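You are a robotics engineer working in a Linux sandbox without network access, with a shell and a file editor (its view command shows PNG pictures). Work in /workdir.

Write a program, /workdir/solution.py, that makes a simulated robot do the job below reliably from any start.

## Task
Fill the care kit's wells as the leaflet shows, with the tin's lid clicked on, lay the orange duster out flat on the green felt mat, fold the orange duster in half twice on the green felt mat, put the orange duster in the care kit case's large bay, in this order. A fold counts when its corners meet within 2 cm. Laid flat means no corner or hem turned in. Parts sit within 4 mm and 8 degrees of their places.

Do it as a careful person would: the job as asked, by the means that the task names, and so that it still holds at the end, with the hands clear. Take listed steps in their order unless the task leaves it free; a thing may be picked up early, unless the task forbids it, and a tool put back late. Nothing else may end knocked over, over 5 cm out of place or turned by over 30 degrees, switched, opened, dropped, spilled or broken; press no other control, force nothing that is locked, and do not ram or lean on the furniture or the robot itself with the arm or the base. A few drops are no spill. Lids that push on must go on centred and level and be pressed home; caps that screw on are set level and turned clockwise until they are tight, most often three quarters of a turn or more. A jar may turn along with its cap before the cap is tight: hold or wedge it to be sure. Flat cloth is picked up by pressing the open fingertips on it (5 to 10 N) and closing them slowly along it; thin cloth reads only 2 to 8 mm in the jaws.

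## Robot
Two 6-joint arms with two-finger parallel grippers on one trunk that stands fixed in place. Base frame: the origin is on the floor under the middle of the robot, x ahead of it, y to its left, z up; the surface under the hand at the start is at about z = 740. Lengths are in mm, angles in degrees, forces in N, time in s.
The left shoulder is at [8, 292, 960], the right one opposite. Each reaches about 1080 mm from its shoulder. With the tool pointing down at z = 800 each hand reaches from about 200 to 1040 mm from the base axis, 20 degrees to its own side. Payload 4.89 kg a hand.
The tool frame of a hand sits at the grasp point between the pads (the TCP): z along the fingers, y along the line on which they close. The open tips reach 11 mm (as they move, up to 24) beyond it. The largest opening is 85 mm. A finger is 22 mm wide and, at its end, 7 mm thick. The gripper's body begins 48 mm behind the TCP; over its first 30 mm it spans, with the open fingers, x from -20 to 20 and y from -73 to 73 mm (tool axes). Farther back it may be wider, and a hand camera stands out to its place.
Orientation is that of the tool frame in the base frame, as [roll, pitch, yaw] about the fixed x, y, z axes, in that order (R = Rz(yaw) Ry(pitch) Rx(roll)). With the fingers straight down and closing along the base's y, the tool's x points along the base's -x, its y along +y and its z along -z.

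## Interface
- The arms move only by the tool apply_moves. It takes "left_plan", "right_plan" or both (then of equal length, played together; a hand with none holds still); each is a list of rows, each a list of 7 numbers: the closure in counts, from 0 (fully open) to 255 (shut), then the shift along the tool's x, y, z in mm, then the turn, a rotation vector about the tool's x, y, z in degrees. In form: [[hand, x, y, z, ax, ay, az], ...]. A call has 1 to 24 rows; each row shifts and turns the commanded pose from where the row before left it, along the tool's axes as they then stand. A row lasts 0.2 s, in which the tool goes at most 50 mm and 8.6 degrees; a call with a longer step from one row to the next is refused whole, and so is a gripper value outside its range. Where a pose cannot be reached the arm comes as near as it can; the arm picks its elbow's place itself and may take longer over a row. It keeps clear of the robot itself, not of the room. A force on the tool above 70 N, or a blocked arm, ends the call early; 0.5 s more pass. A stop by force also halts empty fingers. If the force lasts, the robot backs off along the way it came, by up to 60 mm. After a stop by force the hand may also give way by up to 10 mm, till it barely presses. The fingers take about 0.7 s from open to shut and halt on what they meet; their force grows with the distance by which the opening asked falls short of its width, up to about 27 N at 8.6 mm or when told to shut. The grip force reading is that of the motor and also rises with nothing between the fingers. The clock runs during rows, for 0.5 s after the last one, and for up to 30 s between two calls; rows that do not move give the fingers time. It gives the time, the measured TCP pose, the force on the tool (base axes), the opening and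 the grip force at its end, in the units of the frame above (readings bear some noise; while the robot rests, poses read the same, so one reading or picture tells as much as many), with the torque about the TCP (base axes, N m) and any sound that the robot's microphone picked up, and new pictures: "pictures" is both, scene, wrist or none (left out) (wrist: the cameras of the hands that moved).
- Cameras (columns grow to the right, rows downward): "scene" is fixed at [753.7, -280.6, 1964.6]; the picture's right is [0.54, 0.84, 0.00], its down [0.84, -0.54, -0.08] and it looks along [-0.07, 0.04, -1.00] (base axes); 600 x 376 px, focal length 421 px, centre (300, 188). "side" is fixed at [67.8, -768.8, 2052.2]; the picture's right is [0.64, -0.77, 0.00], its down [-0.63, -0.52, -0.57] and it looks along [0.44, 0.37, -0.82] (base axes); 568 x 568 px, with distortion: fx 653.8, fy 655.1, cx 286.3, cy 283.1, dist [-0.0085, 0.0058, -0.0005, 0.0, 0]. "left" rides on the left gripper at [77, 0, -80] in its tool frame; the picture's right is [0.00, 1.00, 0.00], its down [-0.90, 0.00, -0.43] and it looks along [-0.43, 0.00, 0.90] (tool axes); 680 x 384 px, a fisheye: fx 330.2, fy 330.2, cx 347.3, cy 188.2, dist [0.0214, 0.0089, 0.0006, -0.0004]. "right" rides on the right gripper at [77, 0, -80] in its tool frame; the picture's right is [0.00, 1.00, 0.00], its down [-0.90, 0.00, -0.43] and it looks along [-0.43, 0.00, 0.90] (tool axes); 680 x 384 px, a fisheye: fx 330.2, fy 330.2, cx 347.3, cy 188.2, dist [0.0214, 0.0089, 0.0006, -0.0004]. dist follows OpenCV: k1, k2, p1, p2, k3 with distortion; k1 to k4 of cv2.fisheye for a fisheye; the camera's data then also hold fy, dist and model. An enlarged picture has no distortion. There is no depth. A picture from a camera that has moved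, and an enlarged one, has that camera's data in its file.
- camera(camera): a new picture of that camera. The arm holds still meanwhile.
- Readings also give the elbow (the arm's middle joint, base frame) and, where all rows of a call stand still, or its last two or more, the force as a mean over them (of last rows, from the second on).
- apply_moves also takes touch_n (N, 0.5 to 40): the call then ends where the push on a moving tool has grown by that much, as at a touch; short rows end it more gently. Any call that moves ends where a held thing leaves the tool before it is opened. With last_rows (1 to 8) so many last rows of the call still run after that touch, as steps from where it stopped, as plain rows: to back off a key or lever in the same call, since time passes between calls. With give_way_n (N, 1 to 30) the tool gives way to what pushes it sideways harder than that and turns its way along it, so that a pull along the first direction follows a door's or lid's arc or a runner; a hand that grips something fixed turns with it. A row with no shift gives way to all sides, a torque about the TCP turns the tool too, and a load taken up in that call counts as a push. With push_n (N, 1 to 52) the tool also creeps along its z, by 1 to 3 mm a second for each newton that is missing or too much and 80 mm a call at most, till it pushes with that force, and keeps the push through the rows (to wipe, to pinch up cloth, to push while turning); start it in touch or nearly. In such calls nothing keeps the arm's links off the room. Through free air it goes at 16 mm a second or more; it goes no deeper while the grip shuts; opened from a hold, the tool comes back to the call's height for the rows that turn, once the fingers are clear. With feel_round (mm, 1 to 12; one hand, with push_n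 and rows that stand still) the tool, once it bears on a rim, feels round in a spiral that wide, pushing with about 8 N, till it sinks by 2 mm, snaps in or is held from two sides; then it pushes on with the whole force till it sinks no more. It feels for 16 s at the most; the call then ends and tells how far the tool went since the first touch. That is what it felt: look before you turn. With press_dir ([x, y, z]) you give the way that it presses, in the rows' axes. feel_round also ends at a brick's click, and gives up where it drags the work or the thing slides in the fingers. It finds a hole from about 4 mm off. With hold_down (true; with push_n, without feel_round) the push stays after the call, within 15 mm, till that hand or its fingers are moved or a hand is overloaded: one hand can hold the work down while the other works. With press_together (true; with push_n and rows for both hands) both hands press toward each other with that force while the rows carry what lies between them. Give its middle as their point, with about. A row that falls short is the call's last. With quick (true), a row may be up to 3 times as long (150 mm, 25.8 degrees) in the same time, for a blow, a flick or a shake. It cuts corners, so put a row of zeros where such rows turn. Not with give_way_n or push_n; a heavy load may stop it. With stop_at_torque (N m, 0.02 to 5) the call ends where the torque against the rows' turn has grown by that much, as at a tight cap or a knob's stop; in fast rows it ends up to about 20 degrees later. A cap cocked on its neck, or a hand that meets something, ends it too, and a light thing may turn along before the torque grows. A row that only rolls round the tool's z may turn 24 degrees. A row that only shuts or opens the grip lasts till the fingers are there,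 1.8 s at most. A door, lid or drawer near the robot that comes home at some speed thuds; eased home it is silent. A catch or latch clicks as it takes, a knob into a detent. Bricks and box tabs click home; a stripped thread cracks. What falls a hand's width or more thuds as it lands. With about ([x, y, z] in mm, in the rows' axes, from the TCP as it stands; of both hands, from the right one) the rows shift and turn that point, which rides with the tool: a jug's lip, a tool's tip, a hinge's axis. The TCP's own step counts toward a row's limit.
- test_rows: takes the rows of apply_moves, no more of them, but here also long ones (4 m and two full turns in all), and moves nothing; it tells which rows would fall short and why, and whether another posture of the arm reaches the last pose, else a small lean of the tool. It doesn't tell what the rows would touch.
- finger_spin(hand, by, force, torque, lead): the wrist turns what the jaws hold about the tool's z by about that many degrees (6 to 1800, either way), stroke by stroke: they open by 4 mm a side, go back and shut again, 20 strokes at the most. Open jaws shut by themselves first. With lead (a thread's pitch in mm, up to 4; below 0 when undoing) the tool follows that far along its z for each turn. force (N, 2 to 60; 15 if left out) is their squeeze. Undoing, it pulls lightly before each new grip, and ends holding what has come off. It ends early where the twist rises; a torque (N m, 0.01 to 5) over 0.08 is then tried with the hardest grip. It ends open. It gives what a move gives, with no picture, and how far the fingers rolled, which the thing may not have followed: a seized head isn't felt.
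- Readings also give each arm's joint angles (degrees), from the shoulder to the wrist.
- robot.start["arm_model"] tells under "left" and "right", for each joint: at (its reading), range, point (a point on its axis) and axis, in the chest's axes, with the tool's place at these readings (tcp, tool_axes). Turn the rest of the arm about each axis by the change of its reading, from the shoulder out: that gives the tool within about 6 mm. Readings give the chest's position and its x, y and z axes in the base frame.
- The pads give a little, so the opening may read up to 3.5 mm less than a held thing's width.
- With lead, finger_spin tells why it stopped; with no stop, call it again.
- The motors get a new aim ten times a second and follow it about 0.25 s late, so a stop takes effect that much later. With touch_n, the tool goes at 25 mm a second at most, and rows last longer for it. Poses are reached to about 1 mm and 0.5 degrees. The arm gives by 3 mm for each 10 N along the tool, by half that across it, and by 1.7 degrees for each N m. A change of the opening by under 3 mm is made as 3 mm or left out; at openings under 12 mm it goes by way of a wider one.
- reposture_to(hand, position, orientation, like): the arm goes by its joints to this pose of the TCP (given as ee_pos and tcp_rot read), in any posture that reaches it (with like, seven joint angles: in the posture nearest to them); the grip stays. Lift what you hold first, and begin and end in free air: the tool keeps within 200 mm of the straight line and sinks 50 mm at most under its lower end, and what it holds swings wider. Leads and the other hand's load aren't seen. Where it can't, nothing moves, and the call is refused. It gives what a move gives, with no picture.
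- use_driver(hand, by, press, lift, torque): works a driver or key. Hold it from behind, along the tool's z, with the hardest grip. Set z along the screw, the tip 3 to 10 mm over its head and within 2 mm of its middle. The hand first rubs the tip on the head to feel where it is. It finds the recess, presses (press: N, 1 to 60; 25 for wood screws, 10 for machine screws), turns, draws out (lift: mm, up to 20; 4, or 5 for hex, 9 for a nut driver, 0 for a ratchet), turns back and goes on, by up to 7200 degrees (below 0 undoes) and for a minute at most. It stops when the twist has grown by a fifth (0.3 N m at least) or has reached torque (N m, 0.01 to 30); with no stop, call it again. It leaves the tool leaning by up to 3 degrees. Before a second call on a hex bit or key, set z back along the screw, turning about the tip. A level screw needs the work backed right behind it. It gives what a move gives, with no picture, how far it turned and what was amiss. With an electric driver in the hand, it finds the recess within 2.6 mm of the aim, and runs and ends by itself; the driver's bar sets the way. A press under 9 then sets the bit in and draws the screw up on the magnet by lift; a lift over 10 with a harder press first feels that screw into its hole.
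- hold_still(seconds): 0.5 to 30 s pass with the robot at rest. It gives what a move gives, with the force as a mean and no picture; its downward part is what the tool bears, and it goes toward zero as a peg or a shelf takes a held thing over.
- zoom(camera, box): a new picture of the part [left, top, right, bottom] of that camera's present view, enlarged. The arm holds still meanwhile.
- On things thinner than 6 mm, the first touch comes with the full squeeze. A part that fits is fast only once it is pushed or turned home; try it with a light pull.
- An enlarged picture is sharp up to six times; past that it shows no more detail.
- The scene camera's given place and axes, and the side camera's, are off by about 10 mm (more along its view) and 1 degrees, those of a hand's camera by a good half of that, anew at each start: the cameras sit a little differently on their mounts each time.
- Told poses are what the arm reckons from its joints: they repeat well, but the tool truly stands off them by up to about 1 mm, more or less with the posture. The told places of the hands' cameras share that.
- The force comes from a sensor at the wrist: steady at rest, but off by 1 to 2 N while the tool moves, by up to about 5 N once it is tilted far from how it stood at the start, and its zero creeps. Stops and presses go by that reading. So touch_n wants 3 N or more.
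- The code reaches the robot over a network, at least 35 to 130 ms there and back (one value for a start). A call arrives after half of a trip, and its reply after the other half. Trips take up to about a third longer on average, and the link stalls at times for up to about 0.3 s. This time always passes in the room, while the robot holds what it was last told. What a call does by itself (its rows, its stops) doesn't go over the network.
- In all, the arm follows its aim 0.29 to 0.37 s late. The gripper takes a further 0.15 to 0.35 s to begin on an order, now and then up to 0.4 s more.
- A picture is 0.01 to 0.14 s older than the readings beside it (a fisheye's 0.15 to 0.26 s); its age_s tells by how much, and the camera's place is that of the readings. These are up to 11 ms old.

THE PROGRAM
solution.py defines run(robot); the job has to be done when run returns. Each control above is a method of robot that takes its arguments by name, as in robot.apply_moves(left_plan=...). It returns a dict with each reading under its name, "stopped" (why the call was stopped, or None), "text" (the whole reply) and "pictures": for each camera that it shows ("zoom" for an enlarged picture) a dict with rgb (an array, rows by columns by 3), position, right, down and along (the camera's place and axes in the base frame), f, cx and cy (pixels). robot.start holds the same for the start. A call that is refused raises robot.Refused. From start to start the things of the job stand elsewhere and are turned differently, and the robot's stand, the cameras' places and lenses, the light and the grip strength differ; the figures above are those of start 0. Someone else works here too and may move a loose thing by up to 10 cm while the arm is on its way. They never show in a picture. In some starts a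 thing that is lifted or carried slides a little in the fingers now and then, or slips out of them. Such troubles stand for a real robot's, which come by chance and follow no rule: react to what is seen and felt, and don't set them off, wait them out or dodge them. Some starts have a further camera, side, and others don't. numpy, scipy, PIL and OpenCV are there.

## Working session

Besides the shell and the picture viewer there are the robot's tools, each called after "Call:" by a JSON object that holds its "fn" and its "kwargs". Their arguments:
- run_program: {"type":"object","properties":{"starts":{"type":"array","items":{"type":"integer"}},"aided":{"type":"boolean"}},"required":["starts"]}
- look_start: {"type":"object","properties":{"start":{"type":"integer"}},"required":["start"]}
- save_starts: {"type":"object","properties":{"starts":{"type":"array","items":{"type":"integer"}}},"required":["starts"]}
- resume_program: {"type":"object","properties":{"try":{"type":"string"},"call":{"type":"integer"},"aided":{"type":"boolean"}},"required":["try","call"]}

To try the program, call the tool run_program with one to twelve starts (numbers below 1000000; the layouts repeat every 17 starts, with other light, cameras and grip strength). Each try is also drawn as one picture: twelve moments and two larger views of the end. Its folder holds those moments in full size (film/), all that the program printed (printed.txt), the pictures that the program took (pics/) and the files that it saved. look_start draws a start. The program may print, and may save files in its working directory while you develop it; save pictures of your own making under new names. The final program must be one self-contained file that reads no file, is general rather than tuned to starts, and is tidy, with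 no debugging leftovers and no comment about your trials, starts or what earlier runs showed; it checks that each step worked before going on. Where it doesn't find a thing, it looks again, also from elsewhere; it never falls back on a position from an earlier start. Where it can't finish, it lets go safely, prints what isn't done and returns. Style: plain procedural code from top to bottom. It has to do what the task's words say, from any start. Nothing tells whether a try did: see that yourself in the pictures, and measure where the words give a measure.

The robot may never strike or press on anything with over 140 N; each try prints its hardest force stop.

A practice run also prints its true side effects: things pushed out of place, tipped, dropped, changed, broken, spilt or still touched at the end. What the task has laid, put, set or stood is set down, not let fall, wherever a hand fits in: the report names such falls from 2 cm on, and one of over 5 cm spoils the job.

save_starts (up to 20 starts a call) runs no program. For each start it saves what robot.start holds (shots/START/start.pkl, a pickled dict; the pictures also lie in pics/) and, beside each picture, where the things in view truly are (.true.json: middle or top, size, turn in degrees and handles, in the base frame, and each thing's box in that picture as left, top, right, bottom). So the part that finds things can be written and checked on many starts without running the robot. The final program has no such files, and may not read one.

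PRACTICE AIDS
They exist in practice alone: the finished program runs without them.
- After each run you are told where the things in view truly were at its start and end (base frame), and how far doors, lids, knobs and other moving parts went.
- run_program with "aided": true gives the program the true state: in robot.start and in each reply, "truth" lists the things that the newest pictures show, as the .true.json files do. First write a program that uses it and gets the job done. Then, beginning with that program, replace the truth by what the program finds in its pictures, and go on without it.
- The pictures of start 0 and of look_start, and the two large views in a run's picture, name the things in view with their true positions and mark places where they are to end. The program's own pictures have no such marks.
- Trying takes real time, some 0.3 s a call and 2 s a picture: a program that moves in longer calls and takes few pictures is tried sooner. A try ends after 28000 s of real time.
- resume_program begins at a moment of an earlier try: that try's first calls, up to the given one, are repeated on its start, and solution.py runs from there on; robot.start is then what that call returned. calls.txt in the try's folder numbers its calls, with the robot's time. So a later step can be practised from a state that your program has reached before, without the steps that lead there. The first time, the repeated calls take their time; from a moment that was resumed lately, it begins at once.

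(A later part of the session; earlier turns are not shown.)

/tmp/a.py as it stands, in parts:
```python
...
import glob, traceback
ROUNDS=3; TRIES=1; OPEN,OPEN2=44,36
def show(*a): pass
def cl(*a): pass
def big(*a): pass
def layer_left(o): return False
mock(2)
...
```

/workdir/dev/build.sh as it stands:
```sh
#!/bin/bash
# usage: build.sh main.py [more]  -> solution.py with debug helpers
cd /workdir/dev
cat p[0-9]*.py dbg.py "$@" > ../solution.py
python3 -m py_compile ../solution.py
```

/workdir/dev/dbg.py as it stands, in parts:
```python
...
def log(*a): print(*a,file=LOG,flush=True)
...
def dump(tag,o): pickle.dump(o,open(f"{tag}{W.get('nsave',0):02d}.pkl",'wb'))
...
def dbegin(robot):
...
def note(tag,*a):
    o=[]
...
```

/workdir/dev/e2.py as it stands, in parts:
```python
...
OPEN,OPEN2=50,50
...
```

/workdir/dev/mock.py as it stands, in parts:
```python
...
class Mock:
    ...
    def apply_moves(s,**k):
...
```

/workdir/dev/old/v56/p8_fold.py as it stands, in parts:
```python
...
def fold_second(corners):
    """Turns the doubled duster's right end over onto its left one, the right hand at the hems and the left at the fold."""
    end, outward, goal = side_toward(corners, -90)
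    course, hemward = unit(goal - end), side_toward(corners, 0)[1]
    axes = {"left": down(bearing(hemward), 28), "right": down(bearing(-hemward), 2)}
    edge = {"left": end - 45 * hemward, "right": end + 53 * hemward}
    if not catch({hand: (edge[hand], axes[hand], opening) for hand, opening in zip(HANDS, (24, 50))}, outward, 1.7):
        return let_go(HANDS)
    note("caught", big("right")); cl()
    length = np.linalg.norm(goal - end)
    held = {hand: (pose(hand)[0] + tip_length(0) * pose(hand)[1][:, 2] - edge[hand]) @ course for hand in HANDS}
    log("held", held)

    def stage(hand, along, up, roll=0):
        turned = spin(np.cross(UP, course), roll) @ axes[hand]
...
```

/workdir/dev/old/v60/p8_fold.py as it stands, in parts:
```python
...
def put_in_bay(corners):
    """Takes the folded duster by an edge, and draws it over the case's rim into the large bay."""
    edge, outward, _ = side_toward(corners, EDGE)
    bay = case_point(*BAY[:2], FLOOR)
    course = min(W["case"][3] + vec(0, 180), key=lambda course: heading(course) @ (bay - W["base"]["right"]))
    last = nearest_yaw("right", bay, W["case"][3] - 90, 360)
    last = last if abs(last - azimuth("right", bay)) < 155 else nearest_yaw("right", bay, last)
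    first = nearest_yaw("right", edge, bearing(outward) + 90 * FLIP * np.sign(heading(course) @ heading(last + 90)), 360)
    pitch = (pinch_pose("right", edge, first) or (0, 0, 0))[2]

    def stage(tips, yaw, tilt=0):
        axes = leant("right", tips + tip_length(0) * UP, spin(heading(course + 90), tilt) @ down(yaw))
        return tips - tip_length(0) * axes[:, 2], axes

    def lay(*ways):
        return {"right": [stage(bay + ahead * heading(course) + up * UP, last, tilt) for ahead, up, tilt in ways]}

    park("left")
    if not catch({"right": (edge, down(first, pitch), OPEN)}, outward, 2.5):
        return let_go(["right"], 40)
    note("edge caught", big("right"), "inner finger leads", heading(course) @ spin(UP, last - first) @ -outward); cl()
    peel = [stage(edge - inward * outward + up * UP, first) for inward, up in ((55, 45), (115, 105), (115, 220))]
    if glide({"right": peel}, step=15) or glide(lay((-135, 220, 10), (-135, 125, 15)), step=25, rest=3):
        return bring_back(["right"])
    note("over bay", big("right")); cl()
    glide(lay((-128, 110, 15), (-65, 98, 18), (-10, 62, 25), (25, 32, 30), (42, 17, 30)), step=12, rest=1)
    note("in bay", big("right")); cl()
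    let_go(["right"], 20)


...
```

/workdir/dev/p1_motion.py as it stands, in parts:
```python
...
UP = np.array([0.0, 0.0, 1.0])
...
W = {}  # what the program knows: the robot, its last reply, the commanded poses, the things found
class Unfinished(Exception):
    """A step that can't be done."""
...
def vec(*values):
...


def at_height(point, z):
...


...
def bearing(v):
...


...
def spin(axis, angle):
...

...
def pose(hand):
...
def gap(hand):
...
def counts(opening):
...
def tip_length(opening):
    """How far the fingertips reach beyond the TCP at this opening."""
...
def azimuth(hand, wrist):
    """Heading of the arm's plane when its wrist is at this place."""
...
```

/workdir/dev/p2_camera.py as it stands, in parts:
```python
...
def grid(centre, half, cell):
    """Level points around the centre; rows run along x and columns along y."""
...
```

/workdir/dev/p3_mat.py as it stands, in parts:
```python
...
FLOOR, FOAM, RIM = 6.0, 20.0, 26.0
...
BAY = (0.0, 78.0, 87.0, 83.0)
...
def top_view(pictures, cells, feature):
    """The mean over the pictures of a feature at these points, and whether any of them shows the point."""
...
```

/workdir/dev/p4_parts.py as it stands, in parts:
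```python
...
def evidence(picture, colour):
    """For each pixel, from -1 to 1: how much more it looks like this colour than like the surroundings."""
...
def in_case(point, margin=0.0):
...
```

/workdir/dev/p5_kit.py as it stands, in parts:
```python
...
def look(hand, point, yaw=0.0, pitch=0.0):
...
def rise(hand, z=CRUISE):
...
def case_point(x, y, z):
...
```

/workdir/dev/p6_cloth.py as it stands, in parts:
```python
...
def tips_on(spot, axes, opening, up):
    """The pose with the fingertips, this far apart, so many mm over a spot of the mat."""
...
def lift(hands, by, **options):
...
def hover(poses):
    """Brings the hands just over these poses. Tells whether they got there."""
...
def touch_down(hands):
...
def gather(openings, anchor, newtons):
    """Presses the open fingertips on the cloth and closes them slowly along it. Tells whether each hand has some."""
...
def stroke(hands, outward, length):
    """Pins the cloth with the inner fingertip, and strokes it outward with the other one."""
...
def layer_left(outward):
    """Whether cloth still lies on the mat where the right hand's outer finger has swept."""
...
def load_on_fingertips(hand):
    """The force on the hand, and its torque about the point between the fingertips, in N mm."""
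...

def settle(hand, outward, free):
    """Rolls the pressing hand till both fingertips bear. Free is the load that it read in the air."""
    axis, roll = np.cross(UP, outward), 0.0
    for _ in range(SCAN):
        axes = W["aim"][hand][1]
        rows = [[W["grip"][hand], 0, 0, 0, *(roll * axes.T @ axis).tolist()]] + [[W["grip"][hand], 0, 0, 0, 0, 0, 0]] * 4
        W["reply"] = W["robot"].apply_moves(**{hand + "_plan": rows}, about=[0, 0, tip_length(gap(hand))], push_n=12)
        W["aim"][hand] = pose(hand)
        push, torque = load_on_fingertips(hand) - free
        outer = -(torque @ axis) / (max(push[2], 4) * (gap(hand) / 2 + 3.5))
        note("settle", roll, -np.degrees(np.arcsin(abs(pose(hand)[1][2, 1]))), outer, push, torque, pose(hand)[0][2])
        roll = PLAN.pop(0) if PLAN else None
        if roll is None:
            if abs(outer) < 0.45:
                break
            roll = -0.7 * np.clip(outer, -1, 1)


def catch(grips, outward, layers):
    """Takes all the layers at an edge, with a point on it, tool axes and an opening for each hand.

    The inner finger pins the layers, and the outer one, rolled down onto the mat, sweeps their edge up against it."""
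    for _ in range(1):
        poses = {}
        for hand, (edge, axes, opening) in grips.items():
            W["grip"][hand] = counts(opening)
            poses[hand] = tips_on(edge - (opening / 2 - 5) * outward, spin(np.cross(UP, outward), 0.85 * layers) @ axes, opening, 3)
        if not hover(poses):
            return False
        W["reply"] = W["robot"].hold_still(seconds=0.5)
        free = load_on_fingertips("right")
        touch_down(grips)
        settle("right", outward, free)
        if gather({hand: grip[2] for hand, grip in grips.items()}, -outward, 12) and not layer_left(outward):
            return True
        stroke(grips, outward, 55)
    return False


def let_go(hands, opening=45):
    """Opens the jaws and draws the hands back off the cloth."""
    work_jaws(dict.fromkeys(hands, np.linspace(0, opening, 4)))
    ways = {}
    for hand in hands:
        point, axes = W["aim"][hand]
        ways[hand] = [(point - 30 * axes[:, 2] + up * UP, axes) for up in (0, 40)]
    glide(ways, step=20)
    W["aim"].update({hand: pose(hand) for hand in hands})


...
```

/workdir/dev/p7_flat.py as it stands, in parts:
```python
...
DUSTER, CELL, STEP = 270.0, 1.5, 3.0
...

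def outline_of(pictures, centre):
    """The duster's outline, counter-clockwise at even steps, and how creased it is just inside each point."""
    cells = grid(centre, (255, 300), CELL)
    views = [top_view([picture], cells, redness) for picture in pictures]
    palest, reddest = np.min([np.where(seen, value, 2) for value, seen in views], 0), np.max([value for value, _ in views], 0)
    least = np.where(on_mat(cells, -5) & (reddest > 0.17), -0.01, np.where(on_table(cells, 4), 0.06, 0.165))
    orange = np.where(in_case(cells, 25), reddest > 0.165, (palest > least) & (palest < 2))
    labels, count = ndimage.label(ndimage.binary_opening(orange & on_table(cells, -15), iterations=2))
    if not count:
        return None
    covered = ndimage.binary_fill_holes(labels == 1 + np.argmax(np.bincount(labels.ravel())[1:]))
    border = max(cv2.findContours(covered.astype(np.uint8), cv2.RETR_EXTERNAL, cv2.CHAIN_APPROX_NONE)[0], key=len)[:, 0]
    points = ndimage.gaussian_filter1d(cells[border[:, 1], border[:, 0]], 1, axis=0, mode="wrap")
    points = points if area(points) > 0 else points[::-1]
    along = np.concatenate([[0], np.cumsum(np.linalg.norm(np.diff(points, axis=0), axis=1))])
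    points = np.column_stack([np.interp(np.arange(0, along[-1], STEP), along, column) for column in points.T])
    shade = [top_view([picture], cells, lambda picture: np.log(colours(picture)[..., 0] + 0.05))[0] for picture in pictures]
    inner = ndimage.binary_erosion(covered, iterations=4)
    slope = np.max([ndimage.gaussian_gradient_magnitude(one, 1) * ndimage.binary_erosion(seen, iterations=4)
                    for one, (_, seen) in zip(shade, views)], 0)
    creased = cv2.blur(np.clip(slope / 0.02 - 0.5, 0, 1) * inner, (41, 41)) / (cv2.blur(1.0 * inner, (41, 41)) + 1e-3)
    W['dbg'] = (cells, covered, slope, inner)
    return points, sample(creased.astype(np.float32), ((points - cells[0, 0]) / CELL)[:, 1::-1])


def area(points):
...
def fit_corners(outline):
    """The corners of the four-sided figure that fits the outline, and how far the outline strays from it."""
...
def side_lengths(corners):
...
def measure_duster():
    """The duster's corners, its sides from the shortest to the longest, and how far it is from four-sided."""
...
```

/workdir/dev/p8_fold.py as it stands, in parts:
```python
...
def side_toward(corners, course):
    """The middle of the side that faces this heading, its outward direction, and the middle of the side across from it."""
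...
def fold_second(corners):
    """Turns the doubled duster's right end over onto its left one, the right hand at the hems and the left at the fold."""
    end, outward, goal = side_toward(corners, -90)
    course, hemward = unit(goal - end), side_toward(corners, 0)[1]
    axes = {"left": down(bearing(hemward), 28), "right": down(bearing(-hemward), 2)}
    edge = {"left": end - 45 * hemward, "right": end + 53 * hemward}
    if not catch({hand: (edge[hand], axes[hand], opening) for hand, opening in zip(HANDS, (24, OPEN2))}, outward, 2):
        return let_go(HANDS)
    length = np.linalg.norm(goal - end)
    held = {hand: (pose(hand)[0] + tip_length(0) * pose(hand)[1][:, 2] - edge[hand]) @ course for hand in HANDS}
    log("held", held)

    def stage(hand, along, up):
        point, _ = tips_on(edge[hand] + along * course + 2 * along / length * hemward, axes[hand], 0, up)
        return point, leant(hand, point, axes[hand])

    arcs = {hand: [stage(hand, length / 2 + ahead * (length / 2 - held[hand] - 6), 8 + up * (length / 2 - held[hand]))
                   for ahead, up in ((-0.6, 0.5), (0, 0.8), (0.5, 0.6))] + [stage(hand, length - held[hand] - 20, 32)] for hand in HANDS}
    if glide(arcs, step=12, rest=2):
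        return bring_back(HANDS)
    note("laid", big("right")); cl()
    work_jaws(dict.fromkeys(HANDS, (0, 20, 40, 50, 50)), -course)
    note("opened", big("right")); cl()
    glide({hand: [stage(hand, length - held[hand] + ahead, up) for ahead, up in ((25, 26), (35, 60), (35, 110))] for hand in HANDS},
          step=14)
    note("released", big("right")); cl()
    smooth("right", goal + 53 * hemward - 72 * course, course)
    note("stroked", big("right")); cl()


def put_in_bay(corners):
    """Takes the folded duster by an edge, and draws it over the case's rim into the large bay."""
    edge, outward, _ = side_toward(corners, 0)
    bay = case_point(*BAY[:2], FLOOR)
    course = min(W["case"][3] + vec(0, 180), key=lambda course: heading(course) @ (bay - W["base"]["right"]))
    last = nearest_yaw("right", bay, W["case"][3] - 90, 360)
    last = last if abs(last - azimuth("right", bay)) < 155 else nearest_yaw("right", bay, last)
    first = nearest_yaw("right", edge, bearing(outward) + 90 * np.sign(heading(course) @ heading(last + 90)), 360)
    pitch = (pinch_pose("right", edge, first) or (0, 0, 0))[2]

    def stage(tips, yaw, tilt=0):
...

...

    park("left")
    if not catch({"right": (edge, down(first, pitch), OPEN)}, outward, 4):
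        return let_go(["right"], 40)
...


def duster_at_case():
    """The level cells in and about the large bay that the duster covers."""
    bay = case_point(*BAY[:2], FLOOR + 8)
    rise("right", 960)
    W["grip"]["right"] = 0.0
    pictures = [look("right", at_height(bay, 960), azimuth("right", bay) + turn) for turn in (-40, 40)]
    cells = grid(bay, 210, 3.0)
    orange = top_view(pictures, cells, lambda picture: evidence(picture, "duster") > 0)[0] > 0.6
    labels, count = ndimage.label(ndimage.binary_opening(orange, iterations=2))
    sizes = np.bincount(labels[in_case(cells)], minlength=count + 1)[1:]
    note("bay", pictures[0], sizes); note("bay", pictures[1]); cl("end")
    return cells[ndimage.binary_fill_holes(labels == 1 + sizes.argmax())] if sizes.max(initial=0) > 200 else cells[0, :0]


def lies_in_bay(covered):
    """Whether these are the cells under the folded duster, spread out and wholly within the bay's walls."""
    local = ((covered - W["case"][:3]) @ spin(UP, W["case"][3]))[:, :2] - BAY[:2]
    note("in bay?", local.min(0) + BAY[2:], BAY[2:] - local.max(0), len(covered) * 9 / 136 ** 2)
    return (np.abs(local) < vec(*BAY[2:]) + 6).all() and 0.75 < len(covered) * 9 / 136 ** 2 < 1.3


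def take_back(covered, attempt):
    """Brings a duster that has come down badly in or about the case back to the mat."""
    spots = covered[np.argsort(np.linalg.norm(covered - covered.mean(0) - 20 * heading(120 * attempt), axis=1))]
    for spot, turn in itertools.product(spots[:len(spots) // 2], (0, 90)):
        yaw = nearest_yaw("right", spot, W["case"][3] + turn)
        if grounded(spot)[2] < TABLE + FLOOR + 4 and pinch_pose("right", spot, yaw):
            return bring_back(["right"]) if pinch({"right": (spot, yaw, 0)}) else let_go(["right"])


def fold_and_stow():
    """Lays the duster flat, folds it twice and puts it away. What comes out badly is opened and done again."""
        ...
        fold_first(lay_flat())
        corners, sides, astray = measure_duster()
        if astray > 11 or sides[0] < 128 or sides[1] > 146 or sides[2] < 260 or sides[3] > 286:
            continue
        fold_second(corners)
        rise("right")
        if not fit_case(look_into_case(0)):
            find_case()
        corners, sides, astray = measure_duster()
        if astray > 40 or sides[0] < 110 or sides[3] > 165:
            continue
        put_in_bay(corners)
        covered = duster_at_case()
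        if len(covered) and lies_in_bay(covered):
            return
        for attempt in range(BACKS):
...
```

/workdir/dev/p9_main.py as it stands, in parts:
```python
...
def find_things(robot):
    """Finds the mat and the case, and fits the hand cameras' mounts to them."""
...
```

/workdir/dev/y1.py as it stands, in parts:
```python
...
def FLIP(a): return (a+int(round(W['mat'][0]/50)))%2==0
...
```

View /workdir/pics/a.png

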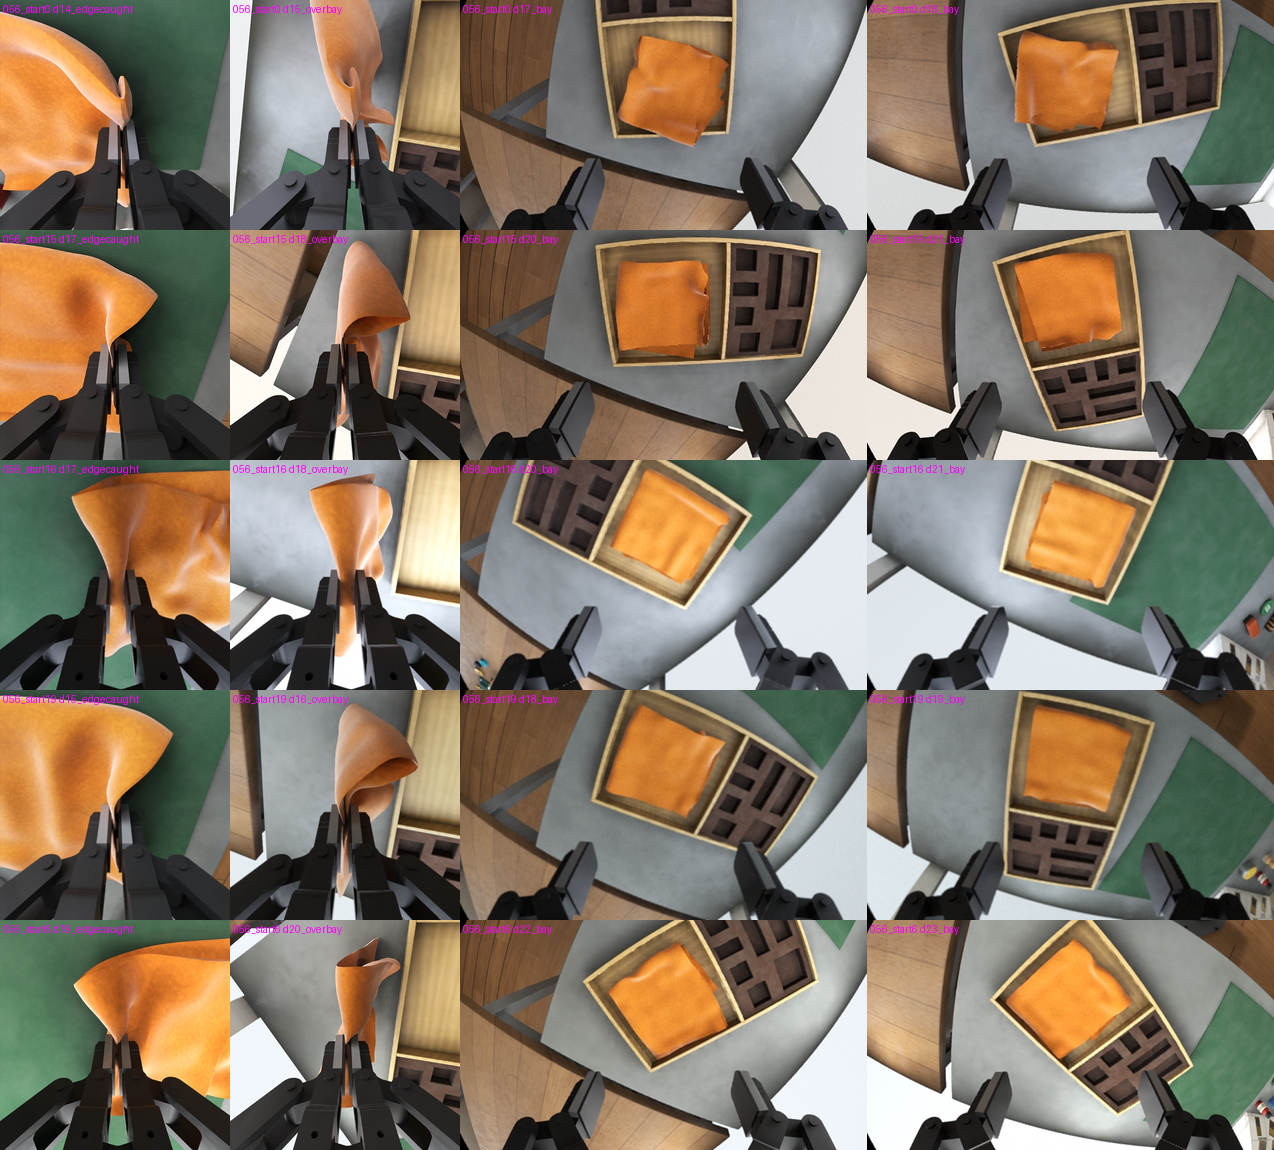

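```bash
cd /workdir; python3 - <<'E'
p='dev/p6_cloth.py'; s=open(p).read()
a=s.index('def settle('); b=s.index('def let_go(')
s=s[:a]+'''def settle(hand, outward, free):
    """Rolls the pressing hand till both fingertips bear, the outer one a little more. Free is the load in the air."""
    axis, roll = np.cross(UP, outward), 0.0
    for _ in range(6):
        rows = [[W["grip"][hand], 0, 0, 0, *(turn * W["aim"][hand][1].T @ axis).tolist()] for turn in (roll, 0, 0, 0, 0)]
        W["reply"] = W["robot"].apply_moves(**{hand + "_plan": rows}, about=[0, 0, tip_length(gap(hand))], push_n=12)
        W["aim"][hand] = pose(hand)
        push, torque = load_on_fingertips(hand) - free
        excess = -(torque @ axis) / (max(push[2], 4) * (gap(hand) / 2 + 3.5)) - 0.25
        note("settle", roll, np.degrees(np.arcsin(abs(pose(hand)[1][2, 1]))), excess + 0.25, push[2])
        if abs(excess) < 0.35:
            return
        roll = -0.8 * np.clip(excess, -1, 1)


def catch(grips, outward, layers):
    """Takes all the layers at an edge, with a point on it, tool axes and an opening for each hand.

    The inner finger pins the layers, and the outer one, rolled down onto the mat, sweeps their edge up against it."""
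    for wider in (0, 6, 12):
        poses, openings = {}, {hand: grip[2] + wider for hand, grip in grips.items()}
        for hand, (edge, axes, _) in grips.items():
            W["grip"][hand] = counts(openings[hand])
            rolled = spin(np.cross(UP, outward), 0.7 + 0.52 * layers) @ axes
            poses[hand] = tips_on(edge - (openings[hand] / 2 - 5 - wider / 3) * outward, rolled, openings[hand], 3)
        if not hover(poses):
            return False
        W["reply"] = W["robot"].hold_still(seconds=0.5)
        free = load_on_fingertips("right")
        touch_down(grips)
        settle("right", outward, free)
        if gather(openings, -outward, 12) and not layer_left(outward):
            lift(grips, 16, step=5)
            note("lifted")
            if gap("right") > layers:
                return True
            lift(grips, -8)
        stroke(grips, outward, openings["right"])
        note("CATCH AGAIN", big("right")); cl()
    return False


'''+s[b:]
open(p,'w').write(s)

p='dev/p7_flat.py'; s=open(p).read()
s=s.replace('''def outline_of(pictures, centre):''','''def trace(covered, cells):
    """The outline of the covered cells, counter-clockwise at even steps."""
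    border = max(cv2.findContours(covered.astype(np.uint8), cv2.RETR_EXTERNAL, cv2.CHAIN_APPROX_NONE)[0], key=len)[:, 0]
    points = ndimage.gaussian_filter1d(cells[border[:, 1], border[:, 0]], 1, axis=0, mode="wrap")
    points = points if area(points) > 0 else points[::-1]
    along = np.concatenate([[0], np.cumsum(np.linalg.norm(np.diff(points, axis=0), axis=1))])
    return np.column_stack([np.interp(np.arange(0, along[-1], STEP), along, column) for column in points.T])


def outline_of(pictures, centre):''')
a=s.index('    border = max(cv2.findContours', s.index('def outline_of')); b=s.index('    shade = [top_view')
s=s[:a]+'    points = trace(covered, cells)\n'+s[b:]
open(p,'w').write(s)

p='dev/p8_fold.py'; s=open(p).read()
s=s.replace('(24, OPEN2)','(24, 50)').replace('OPEN)}, outward, 4)','50)}, outward, 4)')
s=s.replace('edge, outward, _ = side_toward(corners, 0)','edge, outward, _ = side_toward(corners, 180)')
s=s.replace('bearing(outward) + 90 * np.sign','bearing(outward) + 90 * FLIP * np.sign')
a=s.index('def duster_at_case'); b=s.index('def take_back')
s=s[:a]+'''def duster_at_case():
    """The level cells in and about the large bay that the duster covers, and their outline; None where it isn't there."""
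    bay = case_point(*BAY[:2], FLOOR + 8)
    rise("right", 960)
    W["grip"]["right"] = 0.0
    pictures = [look("right", at_height(bay, 960), azimuth("right", bay) + turn) for turn in (-40, 40)]
    cells = grid(bay, 210, 2.0)
    orange = top_view(pictures, cells, lambda picture: evidence(picture, "duster") > 0)[0] > 0.6
    labels, count = ndimage.label(ndimage.binary_opening(orange, iterations=3))
    sizes = np.bincount(labels[in_case(cells)], minlength=count + 1)[1:]
    note("bay", pictures[0], sizes); note("bay", pictures[1]); cl("end")
    if sizes.max(initial=0) < 400:
        return None
    covered = ndimage.binary_fill_holes(labels == 1 + sizes.argmax())
    return cells[covered], trace(covered, cells)


def is_quartered(corners, astray):
    """Whether this is the outline of the duster folded twice."""
    return astray < 14 and side_lengths(corners).min() > 115 and side_lengths(corners).max() < 152


def lies_in_bay(outline):
    """Whether this is the outline of the folded duster, spread out and wholly within the bay's walls."""
    local = ((outline - W["case"][:3]) @ spin(UP, W["case"][3]))[:, :2] - BAY[:2]
    note("in bay?", local.min(0) + BAY[2:], BAY[2:] - local.max(0), np.sort(side_lengths(fit_corners(outline)[0])), fit_corners(outline)[1])
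    return (np.abs(local) < vec(*BAY[2:]) + 5).all() and is_quartered(*fit_corners(outline))


'''+s[b:]
a=s.index('        corners, sides, astray = measure_duster()\n        if astray > 40')
s=s[:a]+'''        corners, sides, astray = measure_duster()
        if not is_quartered(corners, astray - 20):
            continue
        put_in_bay(corners)
        found = duster_at_case()
        if found and lies_in_bay(found[1]) and not BACK_ANYWAY:
            return
        for attempt in range(BACKS):
            if found:
                take_back(found[0], attempt)
                note("taken back"); cl()
                found = duster_at_case()
    raise Unfinished("the duster doesn't get folded and put away")
'''
open(p,'w').write(s)
E
cat > dev/c1.py <<'E'
ROUNDS=11; TRIES=1; BACKS=2; BACK_ANYWAY=False
import os
def variant(tag):
    for k in range(100):
        try:
            os.mkdir(f'/workdir/dev/var/{tag}{k}'); return k
        except FileExistsError: pass
put0=put_in_bay
def put_in_bay(corners):
    global FLIP, BACK_ANYWAY
    k=variant('g'); FLIP=(1,-1,1)[k%3]; BACK_ANYWAY=k<4; log('EDGE FLIP',FLIP); put0(corners)
def run(robot):
    dbegin(robot); log('wall',time.strftime('%X'))
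    try:
        find_things(robot)
        dump('W',{k:W[k] for k in('case','mount','gain','mat','mat place')})
        fold_and_stow()
        log('ALL DONE')
    except Unfinished as e: log('UNFINISHED',e)
    except Exception:
        import traceback; log(traceback.format_exc())
    log('wall',time.strftime('%X'))
E
sed -i 's/OPEN,OPEN2=44,36/FLIP=1/' /tmp/a.py
cat >> dev/mock.py <<'E'
Mock.hold_still=lambda s,seconds: dict(s.r)
E
sed -i 's/^def layer_left(o): return False/def layer_left(o): return False\n_g=gap\ndef gap(h): return max(_g(h),5)/' /tmp/a.py
timeout 500 python3 /tmp/a.py 2>&1 | grep -v "^fold\|^bay\|^smooth" | tail -30 | cut -c1-150; bash dev/build.sh c1.py; sed -n '/^def obstacles/,/^def /p;/^def grounded/,/^def /p' dev/p[45]*.py
```

```text
020_start0 [ 719.9 -180.7  742. ] 0.29 -0.64
REACH left [-29. -51.  13.] 2
REACH left [-27. -58.  13.] -5
REACH left [-27. -58.  13.] -5
REACH left [-27. -58.  13.] -5
REACH left [-27. -58.  13.] -5
REACH left [-27. -58.  16.] 0
020_start1 [520.2  20.1 742. ] 0.37 -0.1
020_start10 [ 769.6 -129.5  742. ] 0.42 0.21
020_start13 [869.5 -28.9 742. ] 0.56 0.73
020_start15 [669.9 -79.4 742. ] 0.36 -0.41
020_start2 [ 720.4 -129.8  742. ] 0.37 -0.37
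020_start3 [ 720.4 -230.   742. ] 0.35 0.45
020_start4 [ 870.3 -178.8  742. ] 0.26 -0.78
020_start5 [769.3 -81.  742. ] 0.3 -0.72
020_start6 [671.5 -31.6 742. ] 0.34 0.05
020_start7 [819.9 -80.3 742. ] 0.47 -0.06
020_start9 [ 770.1 -179.5  742. ] 0.46 0.44
def grounded(point):
    """The point under this one on the table, the mat or the inside of the case."""
    if in_case(point, -6):
        return at_height(point, W["case"][2] + (FLOOR if (point - W["case"][:3]) @ heading(W["case"][3] + 90) > -9 else FOAM))
    return at_height(point, MAT_TOP if on_mat(point) else TABLE)


def likely_places(name, pictures, centre, half, height=None):
def obstacles(without=None):
    """Points on the leaflet, the case and the parts, which the gripper has to keep clear of."""
    leaflet = [beside_mat(85 + 0.73 * up, left, TABLE + up) for up in range(0, 270, 10) for left in range(200, 640, 10)]
    loose = [body(name, *place) for name, place in W["parts"].items() if name != without]
    rim = placed(W["case"], rectangle(CASE, RIM, 8)[0])
    return np.vstack([leaflet, rim, *loose, *(body(*part) for part in seated_parts())])


def clearance(tips, axes, opening, points):
```

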